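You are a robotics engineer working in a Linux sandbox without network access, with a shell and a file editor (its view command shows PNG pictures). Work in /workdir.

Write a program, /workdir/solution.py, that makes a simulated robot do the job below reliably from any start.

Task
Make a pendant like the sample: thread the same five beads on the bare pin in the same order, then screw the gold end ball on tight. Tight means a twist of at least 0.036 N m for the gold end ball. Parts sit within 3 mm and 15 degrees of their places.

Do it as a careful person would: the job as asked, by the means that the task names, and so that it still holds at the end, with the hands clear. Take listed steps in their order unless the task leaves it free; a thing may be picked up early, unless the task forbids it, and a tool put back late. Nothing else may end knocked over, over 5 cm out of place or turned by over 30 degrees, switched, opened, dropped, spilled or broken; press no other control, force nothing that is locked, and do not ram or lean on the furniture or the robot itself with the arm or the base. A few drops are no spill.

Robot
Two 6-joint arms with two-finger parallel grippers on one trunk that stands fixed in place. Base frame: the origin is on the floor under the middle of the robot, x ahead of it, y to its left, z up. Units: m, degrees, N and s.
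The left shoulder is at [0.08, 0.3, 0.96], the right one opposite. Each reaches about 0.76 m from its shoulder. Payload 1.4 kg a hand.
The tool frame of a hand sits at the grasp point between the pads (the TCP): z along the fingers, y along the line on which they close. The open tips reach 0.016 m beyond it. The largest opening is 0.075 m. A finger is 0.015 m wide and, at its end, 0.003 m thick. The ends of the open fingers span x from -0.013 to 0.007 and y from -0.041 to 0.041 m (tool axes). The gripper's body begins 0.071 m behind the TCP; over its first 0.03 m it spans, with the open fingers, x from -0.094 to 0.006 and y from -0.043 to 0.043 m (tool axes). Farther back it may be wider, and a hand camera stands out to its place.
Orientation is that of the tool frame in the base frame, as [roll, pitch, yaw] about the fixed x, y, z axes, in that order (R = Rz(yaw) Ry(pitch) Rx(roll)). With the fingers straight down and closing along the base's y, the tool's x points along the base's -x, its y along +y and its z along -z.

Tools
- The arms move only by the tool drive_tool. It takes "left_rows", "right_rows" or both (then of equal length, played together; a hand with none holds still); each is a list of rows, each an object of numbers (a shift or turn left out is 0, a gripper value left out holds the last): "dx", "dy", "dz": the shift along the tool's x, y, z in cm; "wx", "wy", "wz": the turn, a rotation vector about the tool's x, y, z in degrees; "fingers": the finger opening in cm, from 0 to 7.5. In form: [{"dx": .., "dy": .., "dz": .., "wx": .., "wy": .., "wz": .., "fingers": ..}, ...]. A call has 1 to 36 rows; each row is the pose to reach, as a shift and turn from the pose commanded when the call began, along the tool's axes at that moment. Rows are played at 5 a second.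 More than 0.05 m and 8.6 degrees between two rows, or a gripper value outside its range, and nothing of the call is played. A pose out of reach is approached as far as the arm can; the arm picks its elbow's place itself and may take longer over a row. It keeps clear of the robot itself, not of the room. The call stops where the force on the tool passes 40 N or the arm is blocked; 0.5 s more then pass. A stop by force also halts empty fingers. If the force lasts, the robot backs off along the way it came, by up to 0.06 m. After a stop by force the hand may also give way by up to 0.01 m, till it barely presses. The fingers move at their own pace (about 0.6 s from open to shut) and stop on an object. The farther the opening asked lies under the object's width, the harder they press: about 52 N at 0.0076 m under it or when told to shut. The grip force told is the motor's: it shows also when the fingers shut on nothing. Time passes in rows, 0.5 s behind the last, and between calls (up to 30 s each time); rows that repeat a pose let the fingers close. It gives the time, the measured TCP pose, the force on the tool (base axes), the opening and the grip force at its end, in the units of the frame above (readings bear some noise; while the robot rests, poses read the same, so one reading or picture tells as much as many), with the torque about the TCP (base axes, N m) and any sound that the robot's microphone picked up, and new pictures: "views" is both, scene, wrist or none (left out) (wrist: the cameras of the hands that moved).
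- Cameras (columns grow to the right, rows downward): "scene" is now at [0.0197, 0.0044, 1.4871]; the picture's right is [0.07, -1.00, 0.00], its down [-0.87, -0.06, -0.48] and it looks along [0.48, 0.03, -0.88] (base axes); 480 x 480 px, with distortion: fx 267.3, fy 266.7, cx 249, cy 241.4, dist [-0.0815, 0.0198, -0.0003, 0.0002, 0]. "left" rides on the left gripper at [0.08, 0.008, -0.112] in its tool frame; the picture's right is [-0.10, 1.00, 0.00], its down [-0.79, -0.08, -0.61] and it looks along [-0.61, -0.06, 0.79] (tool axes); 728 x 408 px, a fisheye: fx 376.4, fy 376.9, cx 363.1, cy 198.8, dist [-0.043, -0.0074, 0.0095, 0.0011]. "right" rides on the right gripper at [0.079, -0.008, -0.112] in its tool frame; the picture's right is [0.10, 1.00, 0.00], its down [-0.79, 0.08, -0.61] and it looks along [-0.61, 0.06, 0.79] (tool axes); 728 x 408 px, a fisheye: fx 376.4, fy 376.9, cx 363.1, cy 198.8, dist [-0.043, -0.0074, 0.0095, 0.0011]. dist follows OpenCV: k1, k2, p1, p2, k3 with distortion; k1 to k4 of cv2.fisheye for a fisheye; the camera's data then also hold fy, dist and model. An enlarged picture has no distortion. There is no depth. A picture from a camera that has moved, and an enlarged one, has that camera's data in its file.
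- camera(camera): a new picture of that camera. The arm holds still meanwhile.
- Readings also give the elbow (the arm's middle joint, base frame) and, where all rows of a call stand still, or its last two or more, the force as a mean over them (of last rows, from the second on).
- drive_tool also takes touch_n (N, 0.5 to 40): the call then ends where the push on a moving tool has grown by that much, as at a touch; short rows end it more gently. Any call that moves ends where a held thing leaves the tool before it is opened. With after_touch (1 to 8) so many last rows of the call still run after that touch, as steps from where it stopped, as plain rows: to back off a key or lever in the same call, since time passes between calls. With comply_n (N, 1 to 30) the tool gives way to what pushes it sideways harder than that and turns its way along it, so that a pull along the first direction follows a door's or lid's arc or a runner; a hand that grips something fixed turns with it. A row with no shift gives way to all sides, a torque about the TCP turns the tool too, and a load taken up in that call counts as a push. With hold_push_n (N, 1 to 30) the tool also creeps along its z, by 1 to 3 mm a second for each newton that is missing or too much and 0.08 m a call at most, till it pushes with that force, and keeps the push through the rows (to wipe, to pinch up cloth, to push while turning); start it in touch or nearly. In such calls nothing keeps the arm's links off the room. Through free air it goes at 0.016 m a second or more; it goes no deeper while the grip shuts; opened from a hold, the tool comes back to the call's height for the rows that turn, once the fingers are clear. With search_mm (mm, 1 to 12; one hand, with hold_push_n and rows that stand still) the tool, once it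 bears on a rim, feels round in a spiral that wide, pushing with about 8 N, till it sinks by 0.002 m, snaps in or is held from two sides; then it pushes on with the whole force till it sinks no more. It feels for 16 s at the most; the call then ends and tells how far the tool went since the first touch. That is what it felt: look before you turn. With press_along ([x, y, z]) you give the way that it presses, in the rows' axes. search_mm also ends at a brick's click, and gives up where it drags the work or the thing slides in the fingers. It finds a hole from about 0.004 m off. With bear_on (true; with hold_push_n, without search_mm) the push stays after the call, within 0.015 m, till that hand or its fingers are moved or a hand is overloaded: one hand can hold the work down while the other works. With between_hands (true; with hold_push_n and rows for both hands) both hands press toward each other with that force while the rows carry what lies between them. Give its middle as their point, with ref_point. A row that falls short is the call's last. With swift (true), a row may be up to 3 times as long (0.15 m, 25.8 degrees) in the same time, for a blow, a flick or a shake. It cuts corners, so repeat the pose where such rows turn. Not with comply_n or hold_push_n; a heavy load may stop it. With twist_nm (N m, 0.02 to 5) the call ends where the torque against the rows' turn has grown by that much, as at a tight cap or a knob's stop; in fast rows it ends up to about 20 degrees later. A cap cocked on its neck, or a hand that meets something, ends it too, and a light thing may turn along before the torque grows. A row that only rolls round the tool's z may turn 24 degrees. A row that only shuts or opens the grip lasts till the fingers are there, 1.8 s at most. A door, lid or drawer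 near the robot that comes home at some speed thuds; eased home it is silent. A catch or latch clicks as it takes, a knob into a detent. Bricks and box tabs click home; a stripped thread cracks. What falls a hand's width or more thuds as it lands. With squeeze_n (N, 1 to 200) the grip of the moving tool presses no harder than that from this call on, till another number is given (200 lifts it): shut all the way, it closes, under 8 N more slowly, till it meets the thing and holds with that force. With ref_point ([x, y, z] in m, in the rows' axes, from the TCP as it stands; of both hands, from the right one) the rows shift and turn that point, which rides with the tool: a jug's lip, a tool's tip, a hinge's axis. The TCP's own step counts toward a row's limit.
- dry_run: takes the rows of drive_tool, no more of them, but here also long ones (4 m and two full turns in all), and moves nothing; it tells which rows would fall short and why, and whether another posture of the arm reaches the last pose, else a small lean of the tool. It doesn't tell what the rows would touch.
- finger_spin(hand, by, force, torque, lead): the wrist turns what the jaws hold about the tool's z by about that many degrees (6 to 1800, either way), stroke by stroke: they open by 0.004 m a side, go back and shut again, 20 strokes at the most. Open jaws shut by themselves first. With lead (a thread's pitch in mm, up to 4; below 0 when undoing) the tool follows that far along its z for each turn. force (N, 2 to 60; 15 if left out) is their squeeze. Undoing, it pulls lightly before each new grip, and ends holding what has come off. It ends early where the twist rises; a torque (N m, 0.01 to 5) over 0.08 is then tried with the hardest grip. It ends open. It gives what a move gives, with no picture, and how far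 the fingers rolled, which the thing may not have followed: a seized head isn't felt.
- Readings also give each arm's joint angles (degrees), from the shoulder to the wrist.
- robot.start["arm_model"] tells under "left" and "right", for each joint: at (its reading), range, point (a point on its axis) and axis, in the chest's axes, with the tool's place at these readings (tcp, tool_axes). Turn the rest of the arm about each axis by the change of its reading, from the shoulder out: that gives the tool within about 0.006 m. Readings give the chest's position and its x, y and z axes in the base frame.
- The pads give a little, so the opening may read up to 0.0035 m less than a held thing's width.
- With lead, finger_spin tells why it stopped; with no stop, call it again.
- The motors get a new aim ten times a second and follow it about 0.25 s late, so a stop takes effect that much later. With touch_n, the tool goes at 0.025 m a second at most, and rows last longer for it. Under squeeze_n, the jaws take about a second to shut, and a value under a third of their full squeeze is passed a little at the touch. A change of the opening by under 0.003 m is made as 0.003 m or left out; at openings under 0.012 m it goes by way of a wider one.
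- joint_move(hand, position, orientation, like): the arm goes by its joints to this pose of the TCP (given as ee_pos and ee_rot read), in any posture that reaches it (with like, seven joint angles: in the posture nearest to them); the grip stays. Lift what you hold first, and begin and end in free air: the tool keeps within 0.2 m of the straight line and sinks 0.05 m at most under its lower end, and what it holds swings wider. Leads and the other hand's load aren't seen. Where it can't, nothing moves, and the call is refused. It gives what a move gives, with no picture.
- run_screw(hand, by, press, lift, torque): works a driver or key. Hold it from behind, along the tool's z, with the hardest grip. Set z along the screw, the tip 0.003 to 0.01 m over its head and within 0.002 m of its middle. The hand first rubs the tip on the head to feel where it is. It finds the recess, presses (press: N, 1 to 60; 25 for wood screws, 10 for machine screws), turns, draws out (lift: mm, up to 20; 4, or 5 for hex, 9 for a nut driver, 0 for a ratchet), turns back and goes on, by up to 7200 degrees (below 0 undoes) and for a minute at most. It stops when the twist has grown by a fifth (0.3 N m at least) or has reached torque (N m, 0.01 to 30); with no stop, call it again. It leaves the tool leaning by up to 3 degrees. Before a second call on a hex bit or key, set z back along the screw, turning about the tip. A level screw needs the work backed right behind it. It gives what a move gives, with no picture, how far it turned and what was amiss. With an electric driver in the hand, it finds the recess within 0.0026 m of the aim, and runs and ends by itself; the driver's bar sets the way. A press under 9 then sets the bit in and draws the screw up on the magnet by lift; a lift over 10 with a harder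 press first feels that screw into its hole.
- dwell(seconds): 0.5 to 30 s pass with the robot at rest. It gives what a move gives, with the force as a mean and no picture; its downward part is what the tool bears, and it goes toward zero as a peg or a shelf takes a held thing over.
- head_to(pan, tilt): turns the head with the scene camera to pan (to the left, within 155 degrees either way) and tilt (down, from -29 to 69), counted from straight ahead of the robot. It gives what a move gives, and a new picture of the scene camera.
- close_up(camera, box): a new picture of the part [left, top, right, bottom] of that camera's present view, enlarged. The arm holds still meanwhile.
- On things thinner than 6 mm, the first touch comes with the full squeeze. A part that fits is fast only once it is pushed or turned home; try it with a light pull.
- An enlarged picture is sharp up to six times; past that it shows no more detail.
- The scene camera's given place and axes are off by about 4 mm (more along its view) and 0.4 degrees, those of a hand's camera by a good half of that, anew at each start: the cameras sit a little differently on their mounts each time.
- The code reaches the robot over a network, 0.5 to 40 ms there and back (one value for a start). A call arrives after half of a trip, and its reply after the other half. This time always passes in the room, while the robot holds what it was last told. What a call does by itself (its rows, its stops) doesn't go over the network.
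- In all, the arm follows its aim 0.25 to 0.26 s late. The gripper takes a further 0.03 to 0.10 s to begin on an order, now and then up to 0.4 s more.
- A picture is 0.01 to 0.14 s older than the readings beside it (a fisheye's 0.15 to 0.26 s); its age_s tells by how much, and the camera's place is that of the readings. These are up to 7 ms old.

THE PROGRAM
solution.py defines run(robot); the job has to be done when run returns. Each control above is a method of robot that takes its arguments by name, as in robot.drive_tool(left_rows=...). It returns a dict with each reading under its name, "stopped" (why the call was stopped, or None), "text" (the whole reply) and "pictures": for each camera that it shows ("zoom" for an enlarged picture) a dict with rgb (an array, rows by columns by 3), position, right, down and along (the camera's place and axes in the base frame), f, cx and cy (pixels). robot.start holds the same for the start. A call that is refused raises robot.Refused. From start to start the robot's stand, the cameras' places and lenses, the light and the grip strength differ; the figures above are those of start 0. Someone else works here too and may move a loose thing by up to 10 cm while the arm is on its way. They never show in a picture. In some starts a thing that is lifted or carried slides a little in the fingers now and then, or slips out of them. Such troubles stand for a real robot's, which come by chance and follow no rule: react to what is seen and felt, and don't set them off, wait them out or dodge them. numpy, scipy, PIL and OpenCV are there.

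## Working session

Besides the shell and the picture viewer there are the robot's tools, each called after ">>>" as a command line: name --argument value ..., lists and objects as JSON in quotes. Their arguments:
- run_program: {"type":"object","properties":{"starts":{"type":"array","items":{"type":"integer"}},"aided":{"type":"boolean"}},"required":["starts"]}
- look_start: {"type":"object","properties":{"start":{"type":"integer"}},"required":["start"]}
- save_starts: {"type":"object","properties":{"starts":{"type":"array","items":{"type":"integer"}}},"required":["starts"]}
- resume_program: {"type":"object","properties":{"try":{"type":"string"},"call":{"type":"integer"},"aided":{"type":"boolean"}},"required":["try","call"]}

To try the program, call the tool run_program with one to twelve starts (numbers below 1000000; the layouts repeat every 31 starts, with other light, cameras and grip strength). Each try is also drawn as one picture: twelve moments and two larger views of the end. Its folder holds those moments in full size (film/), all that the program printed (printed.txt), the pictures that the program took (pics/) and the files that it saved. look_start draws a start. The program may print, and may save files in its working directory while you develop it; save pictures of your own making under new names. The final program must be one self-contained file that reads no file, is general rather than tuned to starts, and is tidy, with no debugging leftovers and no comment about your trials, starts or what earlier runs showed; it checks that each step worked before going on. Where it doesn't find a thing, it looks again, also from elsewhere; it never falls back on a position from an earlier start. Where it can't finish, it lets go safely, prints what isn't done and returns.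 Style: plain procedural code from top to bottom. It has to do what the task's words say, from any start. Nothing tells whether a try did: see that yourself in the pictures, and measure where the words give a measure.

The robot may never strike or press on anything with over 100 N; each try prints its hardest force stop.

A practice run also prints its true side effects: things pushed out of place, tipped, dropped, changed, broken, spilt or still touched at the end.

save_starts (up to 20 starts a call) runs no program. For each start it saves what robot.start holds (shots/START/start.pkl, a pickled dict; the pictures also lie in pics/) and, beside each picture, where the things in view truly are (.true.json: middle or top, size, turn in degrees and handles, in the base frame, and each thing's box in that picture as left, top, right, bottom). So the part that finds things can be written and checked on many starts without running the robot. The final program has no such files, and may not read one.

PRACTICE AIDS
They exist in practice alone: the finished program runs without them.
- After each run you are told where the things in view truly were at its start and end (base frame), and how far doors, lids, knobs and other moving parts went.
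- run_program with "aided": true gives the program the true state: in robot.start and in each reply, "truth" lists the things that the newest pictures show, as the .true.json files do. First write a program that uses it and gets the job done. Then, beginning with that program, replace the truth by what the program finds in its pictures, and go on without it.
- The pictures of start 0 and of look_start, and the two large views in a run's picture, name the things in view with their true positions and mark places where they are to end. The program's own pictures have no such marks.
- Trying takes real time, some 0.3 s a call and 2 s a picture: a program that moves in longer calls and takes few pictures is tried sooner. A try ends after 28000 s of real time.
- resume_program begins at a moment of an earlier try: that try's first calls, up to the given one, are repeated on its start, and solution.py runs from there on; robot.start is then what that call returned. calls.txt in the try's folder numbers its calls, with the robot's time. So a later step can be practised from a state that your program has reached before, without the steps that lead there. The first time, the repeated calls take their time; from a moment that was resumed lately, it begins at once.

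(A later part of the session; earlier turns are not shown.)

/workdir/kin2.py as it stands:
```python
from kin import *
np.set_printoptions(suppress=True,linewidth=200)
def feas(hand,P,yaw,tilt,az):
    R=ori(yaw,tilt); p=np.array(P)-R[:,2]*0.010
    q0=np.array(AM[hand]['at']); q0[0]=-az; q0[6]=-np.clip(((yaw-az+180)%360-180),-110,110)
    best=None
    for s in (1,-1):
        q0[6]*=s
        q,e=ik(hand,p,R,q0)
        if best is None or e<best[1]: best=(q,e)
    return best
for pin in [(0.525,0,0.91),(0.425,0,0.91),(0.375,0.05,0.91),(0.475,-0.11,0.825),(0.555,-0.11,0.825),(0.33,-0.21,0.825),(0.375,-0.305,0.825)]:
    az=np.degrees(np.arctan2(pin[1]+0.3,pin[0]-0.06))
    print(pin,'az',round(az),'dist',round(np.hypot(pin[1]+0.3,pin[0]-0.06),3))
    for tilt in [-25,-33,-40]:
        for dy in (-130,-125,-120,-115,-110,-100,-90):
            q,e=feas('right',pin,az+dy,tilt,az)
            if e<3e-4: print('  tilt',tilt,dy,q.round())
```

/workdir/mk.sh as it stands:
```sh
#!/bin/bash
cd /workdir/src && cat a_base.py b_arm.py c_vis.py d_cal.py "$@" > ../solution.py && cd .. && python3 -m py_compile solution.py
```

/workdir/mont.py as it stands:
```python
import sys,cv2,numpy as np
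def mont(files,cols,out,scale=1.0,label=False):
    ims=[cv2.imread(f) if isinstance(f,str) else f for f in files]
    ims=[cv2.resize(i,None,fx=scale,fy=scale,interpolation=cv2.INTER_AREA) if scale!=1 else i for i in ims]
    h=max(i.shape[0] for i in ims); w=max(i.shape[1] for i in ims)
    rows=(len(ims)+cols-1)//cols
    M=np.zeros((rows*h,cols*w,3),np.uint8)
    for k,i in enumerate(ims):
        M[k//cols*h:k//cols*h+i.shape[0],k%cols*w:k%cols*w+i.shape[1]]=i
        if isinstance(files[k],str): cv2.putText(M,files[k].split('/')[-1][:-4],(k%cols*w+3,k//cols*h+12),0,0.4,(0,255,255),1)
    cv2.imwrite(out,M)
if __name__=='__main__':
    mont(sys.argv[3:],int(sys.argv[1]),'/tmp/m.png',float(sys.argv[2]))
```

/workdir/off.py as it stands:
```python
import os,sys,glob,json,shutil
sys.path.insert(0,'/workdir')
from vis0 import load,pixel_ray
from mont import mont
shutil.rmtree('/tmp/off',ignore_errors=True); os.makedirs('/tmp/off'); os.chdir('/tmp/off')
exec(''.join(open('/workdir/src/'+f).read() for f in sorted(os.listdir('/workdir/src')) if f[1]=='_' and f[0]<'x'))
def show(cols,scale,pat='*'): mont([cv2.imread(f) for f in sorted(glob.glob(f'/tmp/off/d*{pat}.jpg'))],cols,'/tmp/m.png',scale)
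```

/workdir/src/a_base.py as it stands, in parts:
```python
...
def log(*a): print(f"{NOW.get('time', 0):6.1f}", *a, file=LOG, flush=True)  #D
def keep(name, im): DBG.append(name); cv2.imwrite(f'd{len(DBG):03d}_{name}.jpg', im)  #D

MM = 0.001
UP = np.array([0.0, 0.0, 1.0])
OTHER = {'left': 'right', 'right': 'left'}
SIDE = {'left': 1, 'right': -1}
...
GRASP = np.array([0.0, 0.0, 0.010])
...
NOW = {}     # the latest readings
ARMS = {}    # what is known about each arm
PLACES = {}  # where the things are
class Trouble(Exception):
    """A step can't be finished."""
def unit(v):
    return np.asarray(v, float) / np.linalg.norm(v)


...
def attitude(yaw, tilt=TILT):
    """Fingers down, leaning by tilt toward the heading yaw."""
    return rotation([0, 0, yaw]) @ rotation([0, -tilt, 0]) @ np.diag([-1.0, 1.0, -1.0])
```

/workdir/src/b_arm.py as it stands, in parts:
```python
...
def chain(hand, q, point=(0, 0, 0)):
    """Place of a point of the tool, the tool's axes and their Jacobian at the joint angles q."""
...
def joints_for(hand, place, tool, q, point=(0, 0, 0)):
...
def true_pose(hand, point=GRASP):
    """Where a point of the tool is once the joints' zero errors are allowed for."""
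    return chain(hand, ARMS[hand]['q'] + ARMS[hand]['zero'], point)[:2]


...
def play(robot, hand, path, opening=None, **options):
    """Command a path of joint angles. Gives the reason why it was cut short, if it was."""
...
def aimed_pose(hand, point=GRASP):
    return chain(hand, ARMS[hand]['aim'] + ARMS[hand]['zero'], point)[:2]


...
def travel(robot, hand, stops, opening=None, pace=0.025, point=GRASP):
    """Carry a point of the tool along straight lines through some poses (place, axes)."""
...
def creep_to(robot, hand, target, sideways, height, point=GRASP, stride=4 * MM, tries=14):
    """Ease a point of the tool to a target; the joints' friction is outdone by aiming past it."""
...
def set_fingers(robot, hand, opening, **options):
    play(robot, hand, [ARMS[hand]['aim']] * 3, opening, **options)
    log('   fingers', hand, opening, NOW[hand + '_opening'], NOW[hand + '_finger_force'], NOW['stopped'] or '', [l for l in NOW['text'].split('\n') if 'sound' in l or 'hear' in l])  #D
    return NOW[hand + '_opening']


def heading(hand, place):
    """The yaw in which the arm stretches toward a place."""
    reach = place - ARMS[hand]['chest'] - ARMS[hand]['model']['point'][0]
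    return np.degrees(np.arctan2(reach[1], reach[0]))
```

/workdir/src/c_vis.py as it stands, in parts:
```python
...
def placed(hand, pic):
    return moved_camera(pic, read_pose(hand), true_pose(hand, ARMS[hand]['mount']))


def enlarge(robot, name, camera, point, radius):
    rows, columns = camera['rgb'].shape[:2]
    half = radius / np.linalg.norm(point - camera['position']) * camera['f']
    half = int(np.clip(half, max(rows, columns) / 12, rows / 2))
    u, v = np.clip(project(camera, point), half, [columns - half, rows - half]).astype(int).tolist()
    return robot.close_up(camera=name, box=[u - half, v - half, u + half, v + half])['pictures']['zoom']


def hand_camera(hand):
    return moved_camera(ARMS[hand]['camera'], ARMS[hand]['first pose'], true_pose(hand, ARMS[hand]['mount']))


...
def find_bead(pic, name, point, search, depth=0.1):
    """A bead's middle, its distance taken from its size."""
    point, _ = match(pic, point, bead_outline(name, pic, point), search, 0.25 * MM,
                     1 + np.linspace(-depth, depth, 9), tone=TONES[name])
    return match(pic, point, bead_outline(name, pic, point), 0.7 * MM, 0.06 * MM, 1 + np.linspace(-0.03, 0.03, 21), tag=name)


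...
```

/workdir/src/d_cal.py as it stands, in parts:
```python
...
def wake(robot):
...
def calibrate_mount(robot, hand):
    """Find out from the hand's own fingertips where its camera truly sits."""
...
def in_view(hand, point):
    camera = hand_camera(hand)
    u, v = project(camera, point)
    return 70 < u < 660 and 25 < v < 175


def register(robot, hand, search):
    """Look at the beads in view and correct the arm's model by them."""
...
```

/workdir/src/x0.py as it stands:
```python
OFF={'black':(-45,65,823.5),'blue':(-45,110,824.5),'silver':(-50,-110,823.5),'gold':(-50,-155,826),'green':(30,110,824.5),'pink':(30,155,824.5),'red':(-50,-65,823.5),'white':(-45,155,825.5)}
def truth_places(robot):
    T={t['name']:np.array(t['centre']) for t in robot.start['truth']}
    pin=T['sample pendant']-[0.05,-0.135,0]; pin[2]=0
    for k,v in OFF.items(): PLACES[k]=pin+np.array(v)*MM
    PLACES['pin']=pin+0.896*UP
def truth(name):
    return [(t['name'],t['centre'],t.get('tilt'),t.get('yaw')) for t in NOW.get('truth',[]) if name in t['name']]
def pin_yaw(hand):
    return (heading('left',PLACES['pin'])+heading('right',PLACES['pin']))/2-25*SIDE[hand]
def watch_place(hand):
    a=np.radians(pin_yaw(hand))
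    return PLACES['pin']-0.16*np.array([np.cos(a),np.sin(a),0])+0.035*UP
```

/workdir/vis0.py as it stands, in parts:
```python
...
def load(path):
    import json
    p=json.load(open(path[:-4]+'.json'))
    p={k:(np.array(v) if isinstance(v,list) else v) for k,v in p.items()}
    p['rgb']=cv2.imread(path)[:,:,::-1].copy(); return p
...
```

```bash
cd /workdir; python3 - <<'E'
import json,glob,numpy as np
for s in (0,1,2,3,4,5,6,7,8):
    T={}
    for f in glob.glob(f'shots/{s}/pics/*.true.json'):
        d=json.load(open(f))
        for t in (d if isinstance(d,list) else d.get('things',d)): T[t['name']]=t
    pin=np.array(T['sample pendant']['centre'])-[0.05,-0.135,0]; pin[2]=0.8
    print(s,pin.round(3))
    for k,t in T.items():
        if 'bead' in k or 'ball' in k or 'sample' in k:
            if s: continue
        c=t.get('centre',t.get('top'))
        print('    ',k,((np.array(c)-pin)*1000).round(),t.get('size'),t.get('yaw'))
E
python3 mont.py 3 0.85 shots/{0,1,2,3,4,5,6,7,8}/pics/000_scene.png
```

```text
0 [0.425 0.    0.8  ]
     green glass bead [ 30. 110.  24.] [0.016, 0.015, 0.011] -90.0
     fluted silver bead [ -50. -110.   23.] [0.015, 0.014, 0.009] -90.0
     white pearl bead [-45. 155.  25.] [0.017, 0.016, 0.013] -90.0
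     pink glass bead [ 30. 155.  24.] [0.016, 0.015, 0.011] -90.0
     black glass bead [-45.  65.  23.] [0.014, 0.013, 0.009] -90.0
     gold end ball [ -50. -155.   26.] [0.014, 0.014, 0.014] -90.0
     sample pendant [  50. -135.   61.] [0.017, 0.016, 0.084] -90.0
     blue glass bead [-45. 110.  24.] [0.016, 0.015, 0.011] -90.0
     packing drawer [  78.  250. -101.] None None
     red glass bead [-50. -65.  23.] [0.014, 0.013, 0.009] -90.0
     terminal enter key [ 176. -174.   27.] None None
     terminal zero key [ 176. -150.   27.] None None
     terminal nine key [ 197. -174.   27.] None None
     terminal clear key [ 176. -126.   27.] None None
     terminal eight key [ 197. -150.   27.] None None
     terminal six key [ 218. -174.   27.] None None
1 [0.475 0.05  0.8  ]
     packing drawer [  78.  250. -101.] None None
     bare pendant pin [-0.  0. 57.] [0.012, 0.012, 0.077] -90.0
     terminal enter key [ 176. -174.   27.] None None
     terminal zero key [ 176. -150.   27.] None None
     terminal nine key [ 197. -174.   27.] None None
     terminal clear key [ 176. -126.   27.] None None
2 [0.425 0.05  0.8  ]
     packing drawer [  78.  250. -101.] None None
     bare pendant pin [ 0.  0. 57.] [0.012, 0.012, 0.077] -90.0
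     terminal enter key [ 176. -174.   27.] None None
     terminal zero key [ 176. -150.   27.] None None
     terminal nine key [ 197. -174.   27.] None None
     terminal eight key [ 197. -150.   27.] None None
3 [ 0.425 -0.15   0.8  ]
     bare pendant pin [ 0. -0. 57.] [0.012, 0.012, 0.077] -90.0
     terminal zero key [ 176. -150.   27.] None None
     terminal enter key [ 176. -174.   27.] None None
     terminal clear key [ 176. -126.   27.] None None
     terminal eight key [ 197. -150.   27.] None None
     terminal nine key [ 197. -174.   27.] None None
     terminal seven key [ 197. -126.   27.] None None
4 [ 0.475 -0.1    0.8  ]
     bare pendant pin [-0. -0. 57.] [0.012, 0.012, 0.077] -90.0
     terminal enter key [ 176. -174.   27.] None None
     terminal zero key [ 176. -150.   27.] None None
     terminal clear key [ 176. -126.   27.] None None
     terminal nine key [ 197. -174.   27.] None None
     terminal eight key [ 197. -150.   27.] None None
     packing drawer [  78.  250. -101.] None None
5 [ 0.425 -0.05   0.8  ]
     terminal enter key [ 176. -174.   27.] None None
     terminal zero key [ 176. -150.   27.] None None
     packing drawer [  78.  250. -101.] None None
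     terminal nine key [ 197. -174.   27.] None None
     terminal clear key [ 176. -126.   27.] None None
     terminal eight key [ 197. -150.   27.] None None
     bare pendant pin [ 0. -0. 57.] [0.012, 0.012, 0.077] -90.0
6 [ 0.375 -0.05   0.8  ]
     terminal enter key [ 176. -174.   27.] None None
     terminal zero key [ 176. -150.   27.] None None
     terminal nine key [ 197. -174.   27.] None None
     terminal clear key [ 176. -126.   27.] None None
     terminal eight key [ 197. -150.   27.] None None
     terminal six key [ 218. -174.   27.] None None
     packing drawer [  78.  250. -101.] None None
     terminal seven key [ 197. -126.   27.] None None
7 [0.525 0.    0.8  ]
     packing drawer [  78.  250. -101.] None None
     bare pendant pin [ 0.  0. 57.] [0.012, 0.012, 0.077] -90.0
     terminal enter key [ 176. -174.   27.] None None
     terminal zero key [ 176. -150.   27.] None None
     terminal clear key [ 176. -126.   27.] None None
     terminal eight key [ 197. -150.   27.] None None
8 [0.475 0.    0.8  ]
     packing drawer [  78.  250. -101.] None None
     terminal enter key [ 176. -174.   27.] None None
     terminal zero key [ 176. -150.   27.] None None
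     terminal nine key [ 197. -174.   27.] None None
     bare pendant pin [-0.  0. 57.] [0.012, 0.012, 0.077] -90.0
     terminal clear key [ 176. -126.   27.] None None
```

View /tmp/m.png

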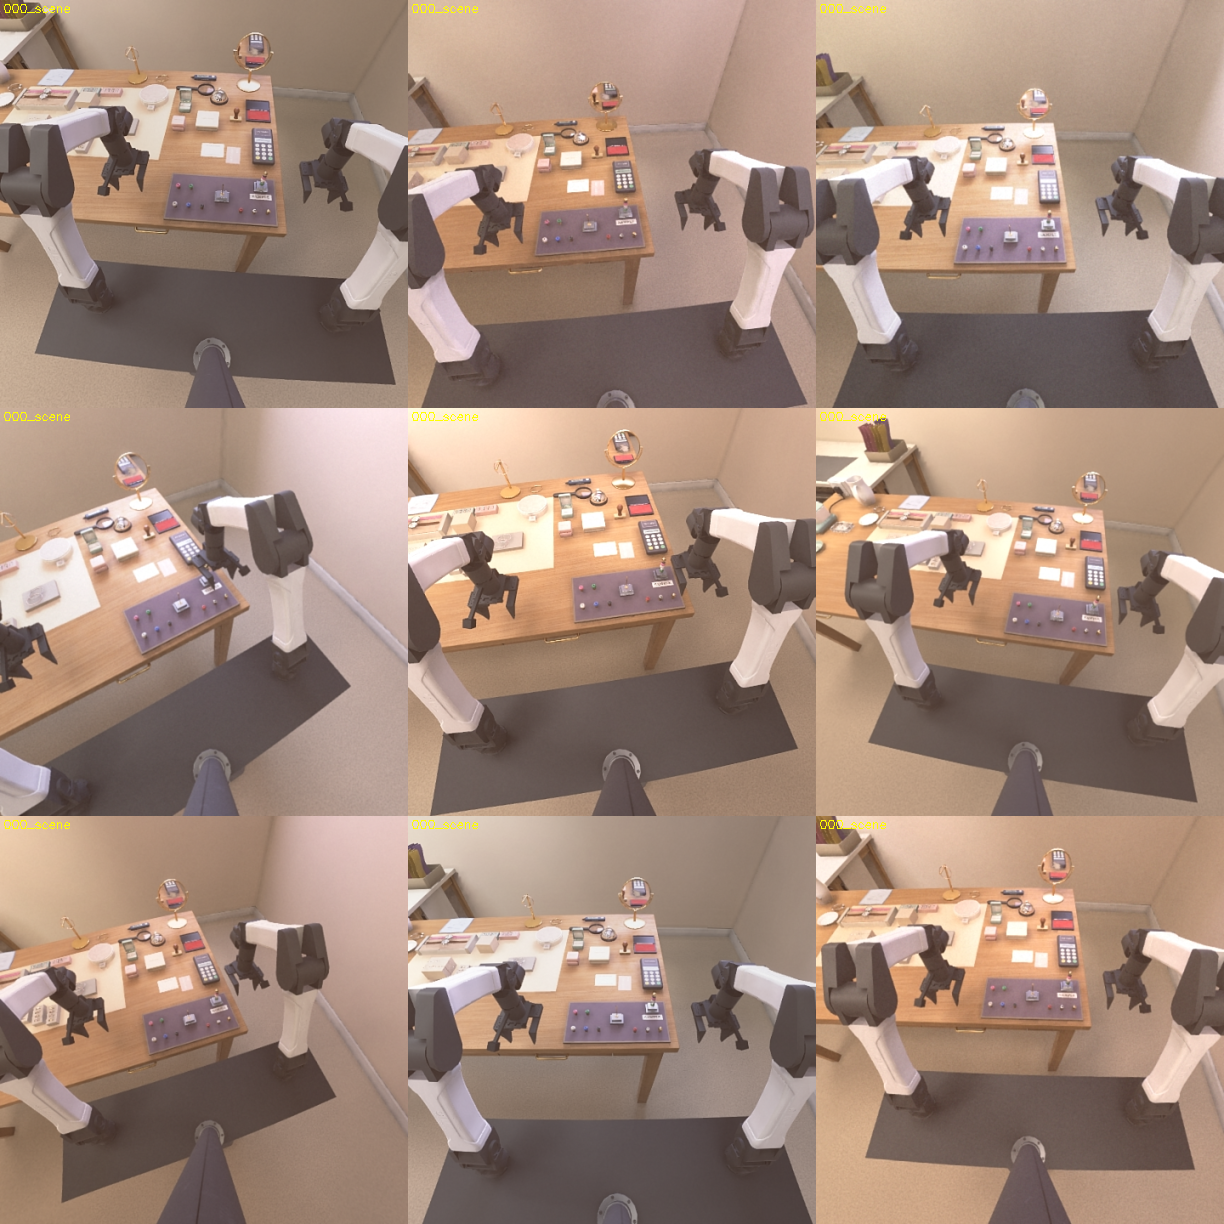

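```bash
cd /workdir
cat > src/x5.py <<'E'
def overhead(hand,place,tilt=-28):
    q=np.array([0,40,80,55,62,110.0]); yaw=heading(hand,place)+120*SIDE[hand]
    if hand=='left': q=np.array([0,40,80,55,118,-110.0])
    for _ in range(3):
        q=joints_for(hand,place,attitude(yaw,tilt),q,GRASP)
        yaw+=SIDE[hand]*(109-abs(q[5]))*0.85
    log('overhead',hand,q)
    return attitude(yaw,tilt)
def swing(robot,hand,place,tool,seed,opening=None):
    arm=ARMS[hand]; q=joints_for(hand,place,tool,seed,GRASP)-arm['zero']
    n=int(np.abs(q-arm['aim']).max()/6)+1
    s=play(robot,hand,[arm['aim']+(q-arm['aim'])*min(1,k/n) for k in range(1,n+2)],opening)
    if s: raise Trouble(s)
def seed(hand): return np.array([0,40,80,55,90+28*SIDE[hand],-110.0*SIDE[hand]])
def tru(name):
    for t in NOW.get('truth',[]):
        if name in t['name']: return np.array(t['centre'])
def snap(robot,hand,point,r,tag):
    raw=enlarge(robot,hand,hand_camera(hand),point,r); pic=placed(hand,raw)
    SNAPS.append((tag,hand,pic,point,true_pose(hand),ARMS[hand]['q'].copy()))
    keep(tag,pic['rgb'][:,:,::-1]); return pic
SNAPS=[]
def see(robot,hand):
    r=robot.camera(camera=hand); NOW['truth']=r.get('truth',[]); keep('full',r['pictures'][hand]['rgb'][:,:,::-1])
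def prepare(robot):
    wake(robot); truth_places(robot)
    for hand in OTHER:
        p,R=true_pose(hand)
        travel(robot,hand,[(p+0.09*UP,R)],opening=0.034)
        calibrate_mount(robot,hand)
    for hand in OTHER:
        P=PLACES['pin']+[-0.02,0.14*SIDE[hand],0.03]
        swing(robot,hand,P,overhead(hand,P),seed(hand),0.075)
        see(robot,hand)
        register(robot,hand,0.03)
def run(robot):
    prepare(robot)
    hand='left'; name='green'
    bead=PLACES[name]; tool=overhead(hand,bead)
    travel(robot,hand,[(np.r_[bead[:2],0.9],tool),(bead+0.025*UP,tool)],opening=0.034)
    see(robot,hand); register(robot,hand,0.01)
    for dz in (0.008,0):
        b,sc=find_bead(snap(robot,hand,bead,0.02,'bead'),name,bead,6*MM,0.04)
        log('bead',(b-bead)/MM,sc)
        creep_to(robot,hand,np.r_[b[:2],bead[2]+dz],0.7*MM,1.2*MM,tries=6)
    snap(robot,hand,bead,0.02,'bead')
    set_fingers(robot,hand,0,squeeze_n=10)
    snap(robot,hand,bead,0.02,'held')
    p,R=aimed_pose(hand); pin=PLACES['pin']; tool2=overhead(hand,pin)
    travel(robot,hand,[(p+0.03*UP,R),(np.r_[p[:2],0.925],R),(pin+0.025*UP,tool2)])
    fwd=unit(tool2[:,2]*[1,1,0]); side=np.cross(UP,fwd)
    for off in ((-30,0,16),(-20,0,14),(-12,0,14),(-3,0,14),(0,0,14),(0,2,14),(0,0,10)):
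        creep_to(robot,hand,pin+(off[0]*fwd+off[1]*side+off[2]*UP)*MM,1*MM,2*MM,stride=0.02,tries=5)
        see(robot,hand)
        snap(robot,hand,pin,0.02,'pin')
        log('off',off,'truth',(tru(name)-pin)/MM,'model',(true_pose(hand)[0]-pin)/MM)
    pickle.dump((ARMS,PLACES,SNAPS),open('s.pkl','wb'))
E
sed -i 's/return 70 < u < 660 and 25 < v < 175/return 70 < u < 660 and 25 < v < 175 or 300 < u < 430 and 25 < v < 260/' src/d_cal.py
./mk.sh x0.py x5.py
```

```text
(no output)
```

>>> run_program --starts '[7]' --aided true

```text
start 7: the program crashed; ended at 4 s after 4 calls; force stops 0; side effects: none; picture: runs/019_start7/film.png
truly, at the start (base frame, m): green glass bead middle [0.555, 0.11, 0.824], turned -90.0 degrees; fluted silver bead middle [0.475, -0.11, 0.823], turned -90.0 degrees; white pearl bead middle [0.48, 0.155, 0.825], turned -90.0 degrees; pink glass bead middle [0.555, 0.155, 0.824], turned -90.0 degrees; black glass bead middle [0.48, 0.065, 0.823], turned -90.0 degrees; gold end ball middle [0.475, -0.155, 0.826], turned -90.0 degrees; blue glass bead middle [0.48, 0.11, 0.824], turned -90.0 degrees; sample pendant middle [0.575, -0.135, 0.861], turned -90.0 degrees; red glass bead middle [0.475, -0.065, 0.823], turned -90.0 degrees; packing drawer middle [0.603, 0.25, 0.699], slid to 0.0 (shut 0.0, open 0.28); bare pendant pin middle [0.525, 0.0, 0.857], turned -90.0 degrees; bead board middle [0.525, 0.0, 0.816], turned -90.0 degrees; terminal enter key middle [0.701, -0.174, 0.827], slid to -0.0 (shut 0.0, open 0.002); terminal zero key middle [0.701, -0.15, 0.827], slid to -0.0 (shut 0.0, open 0.002); terminal clear key middle [0.701, -0.126, 0.827], slid to -0.0 (shut 0.0, open 0.002); terminal eight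 key middle [0.722, -0.15, 0.827], slid to -0.0 (shut 0.0, open 0.002)
truly, at the end (base frame, m): green glass bead middle [0.555, 0.11, 0.824], turned -90.0 degrees; fluted silver bead middle [0.475, -0.11, 0.823], turned -90.0 degrees; white pearl bead middle [0.48, 0.155, 0.825], turned -90.0 degrees; pink glass bead middle [0.555, 0.155, 0.824], turned -90.0 degrees; black glass bead middle [0.48, 0.065, 0.823], turned -90.0 degrees; gold end ball middle [0.475, -0.155, 0.826], turned -90.0 degrees; blue glass bead middle [0.48, 0.11, 0.824], turned -90.0 degrees; sample pendant middle [0.575, -0.135, 0.861], turned -90.0 degrees; red glass bead middle [0.475, -0.065, 0.823], turned -90.0 degrees; packing drawer middle [0.603, 0.25, 0.699], slid to 0.0 (shut 0.0, open 0.28); bare pendant pin middle [0.525, 0.0, 0.857], turned -90.0 degrees; terminal enter key middle [0.701, -0.174, 0.827], slid to -0.0 (shut 0.0, open 0.002); bead board middle [0.525, 0.0, 0.816], turned -90.0 degrees; terminal zero key middle [0.701, -0.15, 0.827], slid to -0.0 (shut 0.0, open 0.002); terminal clear key middle [0.701, -0.126, 0.827], slid to -0.0 (shut 0.0, open 0.002); terminal eight key middle [0.722, -0.15, 0.827], slid to -0.0 (shut 0.0, open 0.002)
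truly, parts that move: packing drawer slides from 0 (shut) to 280 (open) mm: 0 at the start, 0 to 0 on the way, 0 at the end; terminal enter key slides from 0 (shut) to 2 (open) mm: -0 at the start, -0 to -0 on the way, -0 at the end; terminal zero key slides from 0 (shut) to 2 (open) mm: -0 at the start, -0 to -0 on the way, -0 at the end; terminal clear key slides from 0 (shut) to 2 (open) mm: -0 at the start, -0 to -0 on the way, -0 at the end; terminal eight key slides from 0 (shut) to 2 (open) mm: -0 at the start, -0 to -0 on the way, -0 at the end
Traceback (most recent call last):
  File "solution.py", line 479, in run
    prepare(robot)
    ~~~~~~~^^^^^^^
  File "solution.py", line 475, in prepare
    swing(robot,hand,P,overhead(hand,P),seed(hand),0.075)
                       ~~~~~~~~^^^^^^^^
  File "solution.py", line 447, in overhead
    q=joints_for(hand,place,attitude(yaw,tilt),q,GRASP)
  File "solution.py", line 91, in joints_for
    raise Trouble(f'the {hand} hand does not reach that far')
<run_path>.Trouble: the left hand does not reach that far
```

```bash
cd /workdir; cat > /tmp/t1.py <<'E'
exec(open('/workdir/off.py').read())
class Fake: start=pickle.load(open('/workdir/shots/7/start.pkl','rb'))
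wake(Fake)
def posture(hand,place,lean,roll=109):
    roll=-roll*SIDE[hand]
    def misfit(q):
        p,R,_=chain(hand,np.r_[q,roll],GRASP)
        return np.r_[(p-place)*5,R[2,1],R[2,0]-np.sin(np.radians(lean))]
    fit=least_squares(misfit,[-heading(hand,place)+12*SIDE[hand],40,80,55,90+28*SIDE[hand]])
    return np.r_[fit.x,roll],fit.cost
for hand,P in (('left',(0.505,0.14,0.926)),('left',(0.525,0,0.926)),('left',(0.425,-0.15,0.926)),('left',(0.455,-0.04,0.825)),('right',(0.475,0.05,0.926)),('right',(0.525,0,0.926)),('right',(0.375,-0.305,0.825))):
  for lean in (22,28,33):
    q,c=posture(hand,np.array(P),lean); R=chain(hand,q)[1]
    print(hand,P,lean,q,round(c,8),np.degrees(np.arctan2(R[1,2],R[0,2])).round(),heading(hand,np.array(P)).round())
E
python3 /tmp/t1.py
```

```text
left (0.505, 0.14, 0.926) 22 [  32.2    34.63   76.17   62.19  110.9  -109.  ] 0.0 40.0 -20.0
left (0.505, 0.14, 0.926) 28 [  34.02   33.05   81.51   56.64  116.68 -109.  ] 0.0 39.0 -20.0
left (0.505, 0.14, 0.926) 33 [  35.44   32.19   85.53   52.07  121.54 -109.  ] 0.0 38.0 -20.0
left (0.525, 0, 0.926) 22 [  43.44   68.89   13.76   90.22  110.94 -109.  ] 4.84e-06 29.0 -33.0
left (0.525, 0, 0.926) 28 [  44.96   58.32   37.4    75.5   116.68 -109.  ] 0.0 28.0 -33.0
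left (0.525, 0, 0.926) 33 [  46.16   55.12   46.01   68.66  121.54 -109.  ] 0.0 28.0 -33.0
left (0.425, -0.15, 0.926) 22 [  61.52   69.87   13.75   85.81  111.91 -109.  ] 0.00348407 4.0 -51.0
left (0.425, -0.15, 0.926) 28 [  62.82   70.91   13.75   84.6   117.36 -109.  ] 0.00108088 7.0 -51.0
left (0.425, -0.15, 0.926) 33 [  63.79   71.88   13.75   83.47  121.82 -109.  ] 0.0001409 9.0 -51.0
left (0.455, -0.04, 0.825) 22 [  51.97   52.4    68.86   51.74  110.9  -109.  ] 0.0 20.0 -41.0
left (0.455, -0.04, 0.825) 28 [  53.61   51.44   73.62   46.15  116.68 -109.  ] 0.0 19.0 -41.0
left (0.455, -0.04, 0.825) 33 [  54.89   51.16   76.96   41.67  121.54 -109.  ] 0.0 19.0 -41.0
right (0.475, 0.05, 0.926) 22 [ 29.33  57.96  35.24  79.79  69.09 109.  ] 0.0 102.0 40.0
right (0.475, 0.05, 0.926) 28 [ 27.76  53.38  46.62  71.2   63.31 109.  ] 0.0 101.0 40.0
right (0.475, 0.05, 0.926) 33 [ 26.53  51.1   53.39  65.29  58.45 109.  ] 0.0 100.0 40.0
right (0.525, 0, 0.926) 22 [ 22.2   68.88  13.76  90.22  69.05 109.  ] 4.48e-06 94.0 33.0
right (0.525, 0, 0.926) 28 [ 20.68  58.28  37.45  75.47  63.31 109.  ] 0.0 94.0 33.0
right (0.525, 0, 0.926) 33 [ 19.48  55.09  46.06  68.63  58.45 109.  ] 0.0 93.0 33.0
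right (0.375, -0.305, 0.825) 22 [-19.76  11.67 135.47  25.85  69.09 109.  ] 0.0 53.0 -1.0
right (0.375, -0.305, 0.825) 28 [-22.59  12.01 138.99  20.2   63.31 109.  ] 0.0 50.0 -1.0
right (0.375, -0.305, 0.825) 33 [-24.83  12.92 141.74  15.13  58.45 109.  ] 0.0 49.0 -1.0
```

```bash
cd /workdir; cat > /tmp/t1.py <<'E'
exec(open('/workdir/off.py').read())
class Fake: start=pickle.load(open('/workdir/shots/7/start.pkl','rb'))
wake(Fake)
def posture(hand,place,lean,roll=109):
    def misfit(q):
        p,R,_=chain(hand,np.r_[q,roll],GRASP)
        return np.r_[(p-place)*5,R[2,1],R[2,0]-np.sin(np.radians(lean))]
    fit=least_squares(misfit,[20,40,80,55,62])
    return np.r_[fit.x,roll],fit.cost
for hand,P in (('left',(0.425,-0.15,0.926)),('left',(0.425,-0.15,0.91)),('left',(0.475,-0.1,0.926)),('left',(0.475,-0.1,0.91)),('left',(0.525,0,0.926))):
  for lean,roll in ((28,114),(33,110),(33,114),(37,110),(37,114)):
    q,c=posture(hand,np.array(P),lean,roll); R=chain(hand,q)[1]
    print(hand,P,lean,q,round(c,8),np.degrees(np.arctan2(R[1,2],R[0,2])).round(),heading(hand,np.array(P)).round())
E
python3 /tmp/t1.py
```

```text
left (0.425, -0.15, 0.926) 28 [ 39.62  70.51  13.75  84.27  63.93 114.  ] 5.938e-05 -108.0 -51.0
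left (0.425, -0.15, 0.926) 33 [ 38.22  71.78  13.75  83.37  58.45 110.  ] 4.006e-05 -111.0 -51.0
left (0.425, -0.15, 0.926) 33 [ 38.54  62.43  32.26  72.52  59.32 114.  ] 0.0 -108.0 -51.0
left (0.425, -0.15, 0.926) 37 [ 37.42  65.53  28.35  74.25  54.69 110.  ] 0.0 -111.0 -51.0
left (0.425, -0.15, 0.926) 37 [ 37.68  59.29  40.58  65.97  55.45 114.  ] 0.0 -108.0 -51.0
left (0.425, -0.15, 0.91) 28 [ 39.69  67.52  23.28  78.2   64.09 114.  ] 0.0 -108.0 -51.0
left (0.425, -0.15, 0.91) 33 [ 38.28  68.39  24.11  76.78  58.6  110.  ] 0.0 -111.0 -51.0
left (0.425, -0.15, 0.91) 33 [ 38.54  61.32  38.06  67.83  59.32 114.  ] 0.0 -108.0 -51.0
left (0.425, -0.15, 0.91) 37 [ 37.42  64.08  34.85  69.2   54.69 110.  ] 0.0 -111.0 -51.0
left (0.425, -0.15, 0.91) 37 [ 37.68  59.04  44.69  62.11  55.45 114.  ] 0.0 -108.0 -51.0
left (0.475, -0.1, 0.926) 28 [ 32.61  70.39  13.73  84.82  64.07 114.  ] 9.8e-07 -101.0 -44.0
left (0.475, -0.1, 0.926) 33 [ 31.21  69.85  17.44  81.99  58.6  110.  ] 0.0 -104.0 -44.0
left (0.475, -0.1, 0.926) 33 [ 31.47  60.52  35.95  70.74  59.32 114.  ] 0.0 -101.0 -44.0
left (0.475, -0.1, 0.926) 37 [ 30.34  63.23  32.85  72.05  54.69 110.  ] 0.0 -104.0 -44.0
left (0.475, -0.1, 0.926) 37 [ 30.6   57.86  43.29  64.69  55.45 114.  ] 0.0 -101.0 -44.0
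left (0.475, -0.1, 0.91) 28 [ 32.62  64.49  29.27  75.25  64.09 114.  ] 0.0 -101.0 -44.0
left (0.475, -0.1, 0.91) 33 [ 31.21  65.49  29.84  73.94  58.6  110.  ] 0.0 -104.0 -44.0
left (0.475, -0.1, 0.91) 33 [ 31.47  59.78  41.02  66.42  59.32 114.  ] 0.0 -101.0 -44.0
left (0.475, -0.1, 0.91) 37 [ 30.34  62.34  38.22  67.57  54.69 110.  ] 0.0 -104.0 -44.0
left (0.475, -0.1, 0.91) 37 [ 30.6   57.77  47.09  60.98  55.45 114.  ] 0.0 -101.0 -44.0
left (0.525, 0, 0.926) 28 [ 21.03  53.21  47.05  68.74  64.09 114.  ] 0.0 -90.0 -33.0
left (0.525, 0, 0.926) 33 [ 19.55  54.15  47.82  67.3   58.6  110.  ] 0.0 -93.0 -33.0
left (0.525, 0, 0.926) 33 [ 19.83  50.68  54.29  62.24  59.32 114.  ] 0.0 -89.0 -33.0
left (0.525, 0, 0.926) 37 [ 18.65  52.64  52.83  62.65  54.69 110.  ] 0.0 -92.0 -33.0
left (0.525, 0, 0.926) 37 [ 18.92  49.38  58.91  57.55  55.45 114.  ] 0.0 -89.0 -33.0
```

```bash
cd /workdir; python3 - <<'E'
s=open('src/x5.py').read()
a=s.index('def overhead'); b=s.index('def swing')
s=s[:a]+'''def posture(hand,place,lean=30,roll=111):
    def misfit(q):
        p,R,_=chain(hand,np.r_[q,roll],GRASP)
        return np.r_[(p-place)*5,R[2,1],R[2,0]-np.sin(np.radians(lean))]
    return np.r_[least_squares(misfit,[20,40,80,55,62]).x,roll]
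def overhead(hand,place): return chain(hand,posture(hand,place))[1]
'''+s[b:]
s=s.replace("def seed(hand): return np.array([0,40,80,55,90+28*SIDE[hand],-110.0*SIDE[hand]])\n","").replace("seed(hand),0.075","posture(hand,P),0.075")
open('src/x5.py','w').write(s)
E
./mk.sh x0.py x5.py
```

```text
(no output)
```

>>> run_program --starts '[7]' --aided true

```text
start 7: the program ran to its end; ended at 69 s after 77 calls; force stops 0; side effects: pe green is still touched; picture: runs/020_start7/film.png
truly, at the start (base frame, m): green glass bead middle [0.555, 0.11, 0.824], turned -90.0 degrees; fluted silver bead middle [0.475, -0.11, 0.823], turned -90.0 degrees; white pearl bead middle [0.48, 0.155, 0.825], turned -90.0 degrees; pink glass bead middle [0.555, 0.155, 0.824], turned -90.0 degrees; black glass bead middle [0.48, 0.065, 0.823], turned -90.0 degrees; gold end ball middle [0.475, -0.155, 0.826], turned -90.0 degrees; blue glass bead middle [0.48, 0.11, 0.824], turned -90.0 degrees; sample pendant middle [0.575, -0.135, 0.861], turned -90.0 degrees; red glass bead middle [0.475, -0.065, 0.823], turned -90.0 degrees; packing drawer middle [0.603, 0.25, 0.699], slid to 0.0 (shut 0.0, open 0.28); bare pendant pin middle [0.525, 0.0, 0.857], turned -90.0 degrees; bead board middle [0.525, 0.0, 0.816], turned -90.0 degrees; terminal enter key middle [0.701, -0.174, 0.827], slid to -0.0 (shut 0.0, open 0.002); terminal zero key middle [0.701, -0.15, 0.827], slid to -0.0 (shut 0.0, open 0.002); terminal clear key middle [0.701, -0.126, 0.827], slid to -0.0 (shut 0.0, open 0.002); terminal eight key middle [0.722, -0.15, 0.827], slid to -0.0 (shut 0.0, open 0.002)
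truly, at the end (base frame, m): green glass bead middle [0.521, 0.002, 0.903], turned -93.0 degrees; fluted silver bead middle [0.475, -0.11, 0.823], turned -90.0 degrees; white pearl bead middle [0.48, 0.155, 0.825], turned -90.0 degrees; pink glass bead middle [0.554, 0.155, 0.824], turned -96.0 degrees; black glass bead middle [0.48, 0.065, 0.823], turned -90.0 degrees; gold end ball middle [0.475, -0.155, 0.826], turned -90.0 degrees; bare pendant pin middle [0.525, 0.0, 0.857], turned -90.0 degrees; bead board middle [0.525, 0.0, 0.816], turned -90.0 degrees; sample pendant middle [0.575, -0.135, 0.861], turned -90.0 degrees; red glass bead middle [0.475, -0.065, 0.823], turned -90.0 degrees; blue glass bead middle [0.48, 0.11, 0.824], turned -90.0 degrees; terminal zero key middle [0.701, -0.15, 0.827], slid to -0.0 (shut 0.0, open 0.002); terminal clear key middle [0.701, -0.126, 0.827], slid to -0.0 (shut 0.0, open 0.002); terminal enter key middle [0.701, -0.174, 0.827], slid to -0.0 (shut 0.0, open 0.002); pink gift card middle [0.73, -0.035, 0.8], turned -2.0 degrees; terminal eight key middle [0.722, -0.15, 0.827], slid to -0.0 (shut 0.0, open 0.002)
truly, parts that move: packing drawer slides from 0 (shut) to 280 (open) mm: 0 at the start, 0 to 0 on the way, 0 at the end; terminal enter key slides from 0 (shut) to 2 (open) mm: -0 at the start, -0 to -0 on the way, -0 at the end; terminal zero key slides from 0 (shut) to 2 (open) mm: -0 at the start, -0 to -0 on the way, -0 at the end; terminal clear key slides from 0 (shut) to 2 (open) mm: -0 at the start, -0 to -0 on the way, -0 at the end; terminal eight key slides from 0 (shut) to 2 (open) mm: -0 at the start, -0 to -0 on the way, -0 at the end; terminal seven key slides from 0 (shut) to 2 (open) mm: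 -0 at the start, -0 to -0 on the way, -0 at the end
```

```bash
cd /workdir; cat runs/020_start7/dbg.txt | cut -c1-150; python3 mont.py 2 1.0 $(ls runs/020_start7/d*_full.jpg | head -6)
```

```text
   1.6 mount left [0.29 1.39 0.12] 1.0008572620282017 [-0.12 33.97  0.3 ]
   3.4 mount right [-4.55 -1.1   1.56] 0.9763058351276439 [ -0.16 -35.85   0.3 ]
   8.3 zeros left [ 1.23 -0.93  0.89 -1.23  2.36 -0.95] [0.5 0.5 0.6 1.5 0.8]
   8.3 zeros left [ 1.18 -1.06  1.07 -1.35  2.26 -0.98] [1.1 0.5 0.7 1.6 0.7]
  14.6 zeros right [ 1.66 -1.64 -0.84  0.32  2.74 -3.03] [0.7 3.5]
  14.6 zeros right [ 2.47 -2.53 -1.2   0.95  4.21 -2.58] [1.4 6.3 3.3]
  17.5 zeros left [ 0.9  -3.73  6.61 -6.67  1.72 -1.29] [1.2 0.9 0.3 1.4 0.6 1.6 1.3 1. ]
  17.5 zeros left [ 0.9  -3.76  6.71 -6.77  1.72 -1.29] [1.2 1.  0.3 1.4 0.6 1.5 1.2 1.3]
  17.5 bead [ 0.31 -0.17  4.88] 0.7775741815567017
  17.5      creep left [  0.68  -3.71 -23.24] [1.1, 0.2, 1.2]
  19.8      creep left [  1.22  -2.02 -19.98] [0.6, 1.2, 1.4]
  21.1      creep left [  0.2   -1.61 -16.74] [0.2, 0.9, 1.7]
  22.5      creep left [  1.01   0.26 -10.88] [-0.6, 0.7, 1.2]
  23.8      creep left [ 0.22  0.67 -8.43] [0.7, 0.0, 0.8]
  25.2      creep left [-0.61  0.89 -5.45] [0.5, 0.1, 1.3]
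  26.6 bead [-0.49  0.15  4.44] 0.7229180335998535
  26.6      creep left [-0.39  0.68 -7.26] [-0.7, -0.4, 1.5]
  28.1      creep left [-0.62  0.57 -4.81] [0.2, 0.3, 0.7]
  29.2      creep left [ 0.3   0.55 -0.13] [-0.6, 0.9, 1.7]
  31.6    fingers left 0 0.0148 9.8  []
  34.6      creep left [  0.33  30.43 -15.05] [-2.6, 1.0, -0.4]
  37.6      creep left [ 1.94 13.34  7.58] [3.1, -1.8, -0.1]
  39.6      creep left [1.85 4.62 6.7 ] [0.8, 0.0, -1.1]
  41.1      creep left [0.37 1.09 0.35] [-1.8, 0.1, -0.9]
  42.1      creep left [0.25 1.   0.24] [-1.9, -0.5, 0.0]
  43.0 off (-30, 0, 16) truth [-4. 30. 17.] model [ 1.56 29.33 18.3 ]
  43.0      creep left [-0.87 -9.35 -4.3 ] [-1.4, -0.7, 0.0]
  44.7      creep left [-1.37 -6.6  -4.62] [1.1, -0.2, 0.1]
  46.0      creep left [-0.58 -2.83 -0.92] [3.3, 0.1, 0.1]
  47.0      creep left [ 0.09 -1.24 -0.74] [1.6, -0.2, 0.0]
  48.0      creep left [ 0.08 -0.93 -0.75] [-0.1, 0.3, -0.7]
  48.0 off (-20, 0, 14) truth [-3. 24. 13.] model [ 0.6  20.92 14.75]
  48.0      creep left [-0.2  -8.93 -0.75] [-0.1, 0.3, -0.7]
  49.4      creep left [ 0.07 -3.4  -2.64] [-2.8, 0.9, -1.0]
  50.6      creep left [-0.98 -1.23 -3.19] [-1.2, 0.6, -0.9]
  51.7      creep left [-1.34 -0.16 -1.35] [-2.6, 0.8, 0.8]
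  52.7      creep left [-0.11  0.78  0.88] [0.7, 0.1, 1.2]
  52.7 off (-12, 0, 14) truth [-3. 14. 12.] model [ 0.52 11.21 13.12]
  52.7      creep left [-0.41 -8.21  0.88] [0.7, 0.1, 1.2]
  54.2      creep left [ 1.42 -4.01  0.82] [-1.8, 0.3, 0.5]
  55.3      creep left [ 0.06 -1.67 -1.15] [-4.1, 1.2, -0.4]
  56.3      creep left [ 0.62 -0.99 -0.24] [-3.8, 1.0, -0.4]
  57.2      creep left [ 0.65  0.06 -0.27] [-3.5, 1.2, -0.5]
  57.2 off (-3, 0, 14) truth [-5.  6. 13.] model [-0.55  2.94 14.27]
  57.2      creep left [ 0.55 -2.94 -0.27] [-3.5, 1.2, -0.5]
  58.3      creep left [-1.94 -1.29 -0.68] [-3.6, 1.9, 0.4]
  59.2      creep left [-0.99  0.38 -0.49] [0.5, 0.4, 0.5]
  60.2      creep left [ 0.74 -0.34  2.63] [1.5, -0.3, -0.2]
  61.4      creep left [ 0.24 -0.6   2.02] [2.0, -0.3, 0.0]
  62.3 off (0, 0, 14) truth [-5.  3. 11.] model [-0.42 -0.22 12.4 ]
  62.3      creep left [2.42 0.15 1.6 ] [-3.2, 0.4, -1.0]
  63.4      creep left [ 0.87  0.6  -2.81] [-3.3, 2.3, -0.4]
  64.5      creep left [ 0.89  0.69 -2.51] [-2.3, 0.6, -0.9]
  65.7      creep left [ 0.21  0.8  -0.65] [-2.9, 0.7, 0.0]
  65.7 off (0, 2, 14) truth [-3.  2. 13.] model [ 1.79 -0.86 14.65]
  65.7      creep left [-1.79  0.86 -4.65] [-2.9, 0.7, 0.0]
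  66.9      creep left [-1.34 -0.35  0.52] [-3.5, 1.0, -0.2]
  67.9      creep left [-1.01  0.14  0.42] [-0.7, -0.4, -0.7]
  68.8      creep left [-0.47  0.62  0.73] [1.5, -0.2, 1.0]
  68.8 off (0, 0, 10) truth [-4.  2.  7.] model [ 0.47 -0.62  9.27]
```

View /tmp/m.png

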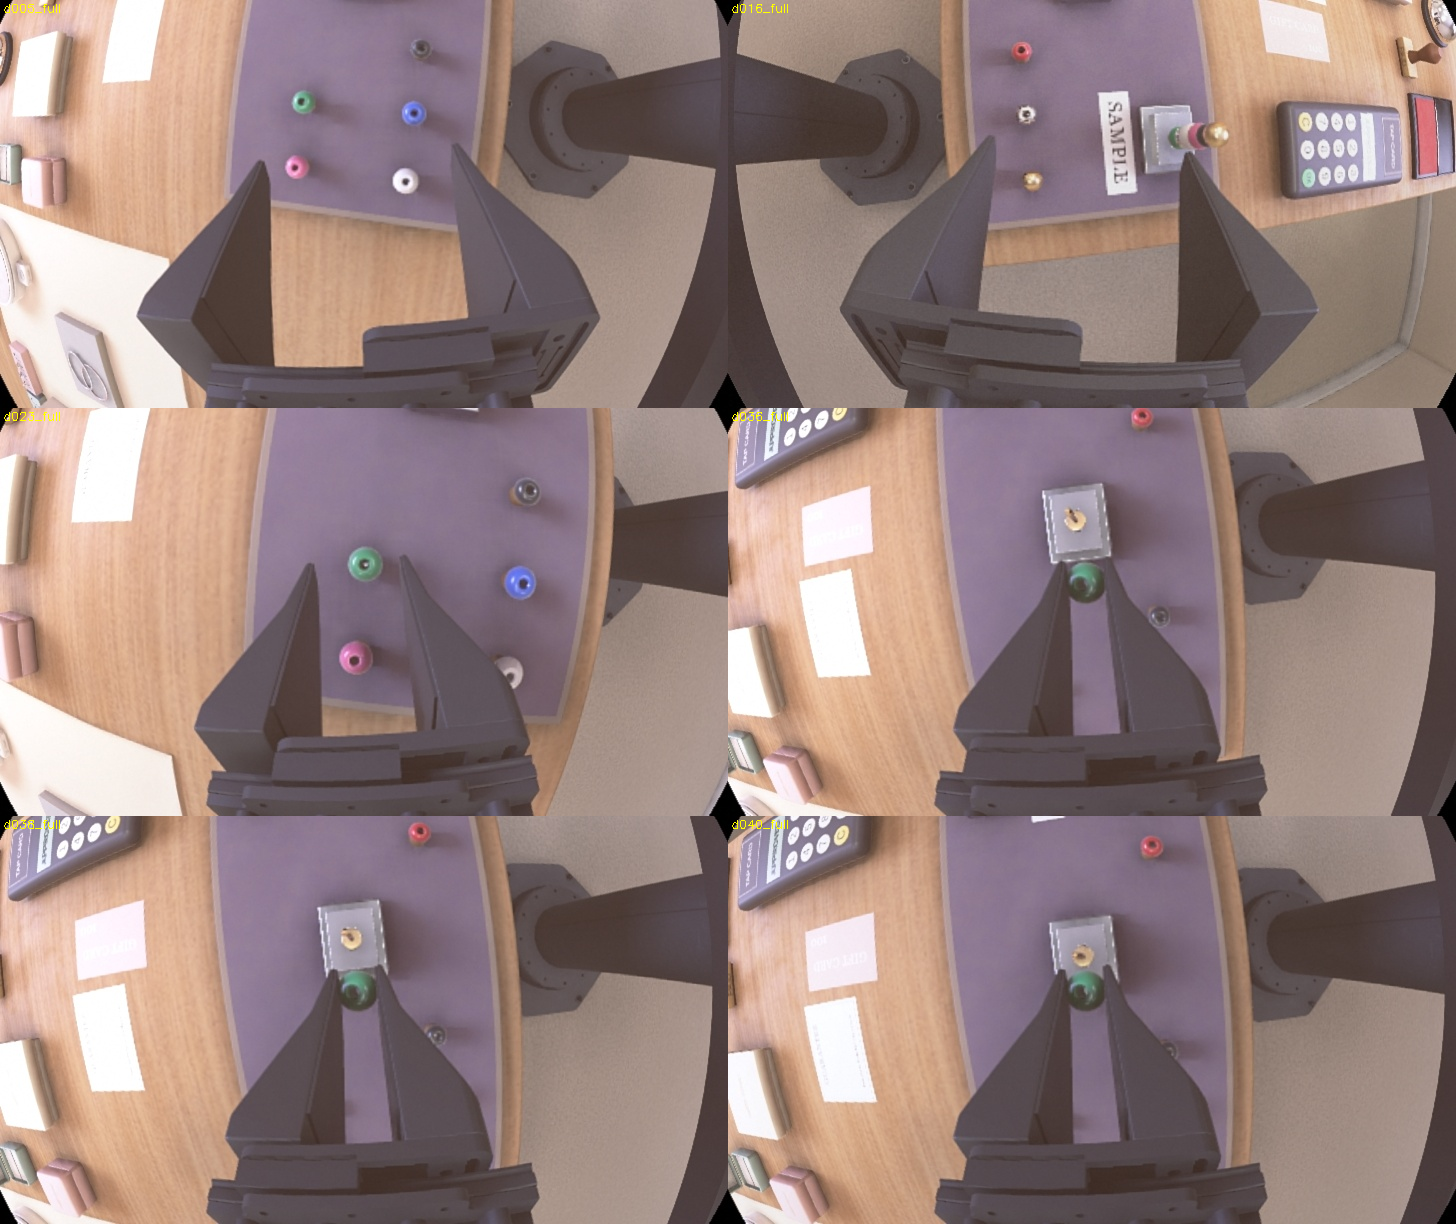

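```bash
cd /workdir; python3 - <<'E'
import glob,cv2
from mont import mont
fs=sorted(glob.glob('runs/020_start7/d*_pin.jpg')+glob.glob('runs/020_start7/d*_held.jpg')+glob.glob('runs/020_start7/d*_bead.jpg'))
print(fs,cv2.imread(fs[0]).shape)
mont([cv2.resize(cv2.imread(f),(400,400),interpolation=cv2.INTER_AREA) for f in fs],4,'/tmp/m.png')
E
```

```text
['runs/020_start7/d030_bead.jpg', 'runs/020_start7/d032_bead.jpg', 'runs/020_start7/d034_bead.jpg', 'runs/020_start7/d035_held.jpg', 'runs/020_start7/d037_pin.jpg', 'runs/020_start7/d039_pin.jpg', 'runs/020_start7/d041_pin.jpg', 'runs/020_start7/d043_pin.jpg', 'runs/020_start7/d045_pin.jpg', 'runs/020_start7/d047_pin.jpg', 'runs/020_start7/d049_pin.jpg'] (728, 728, 3)
```

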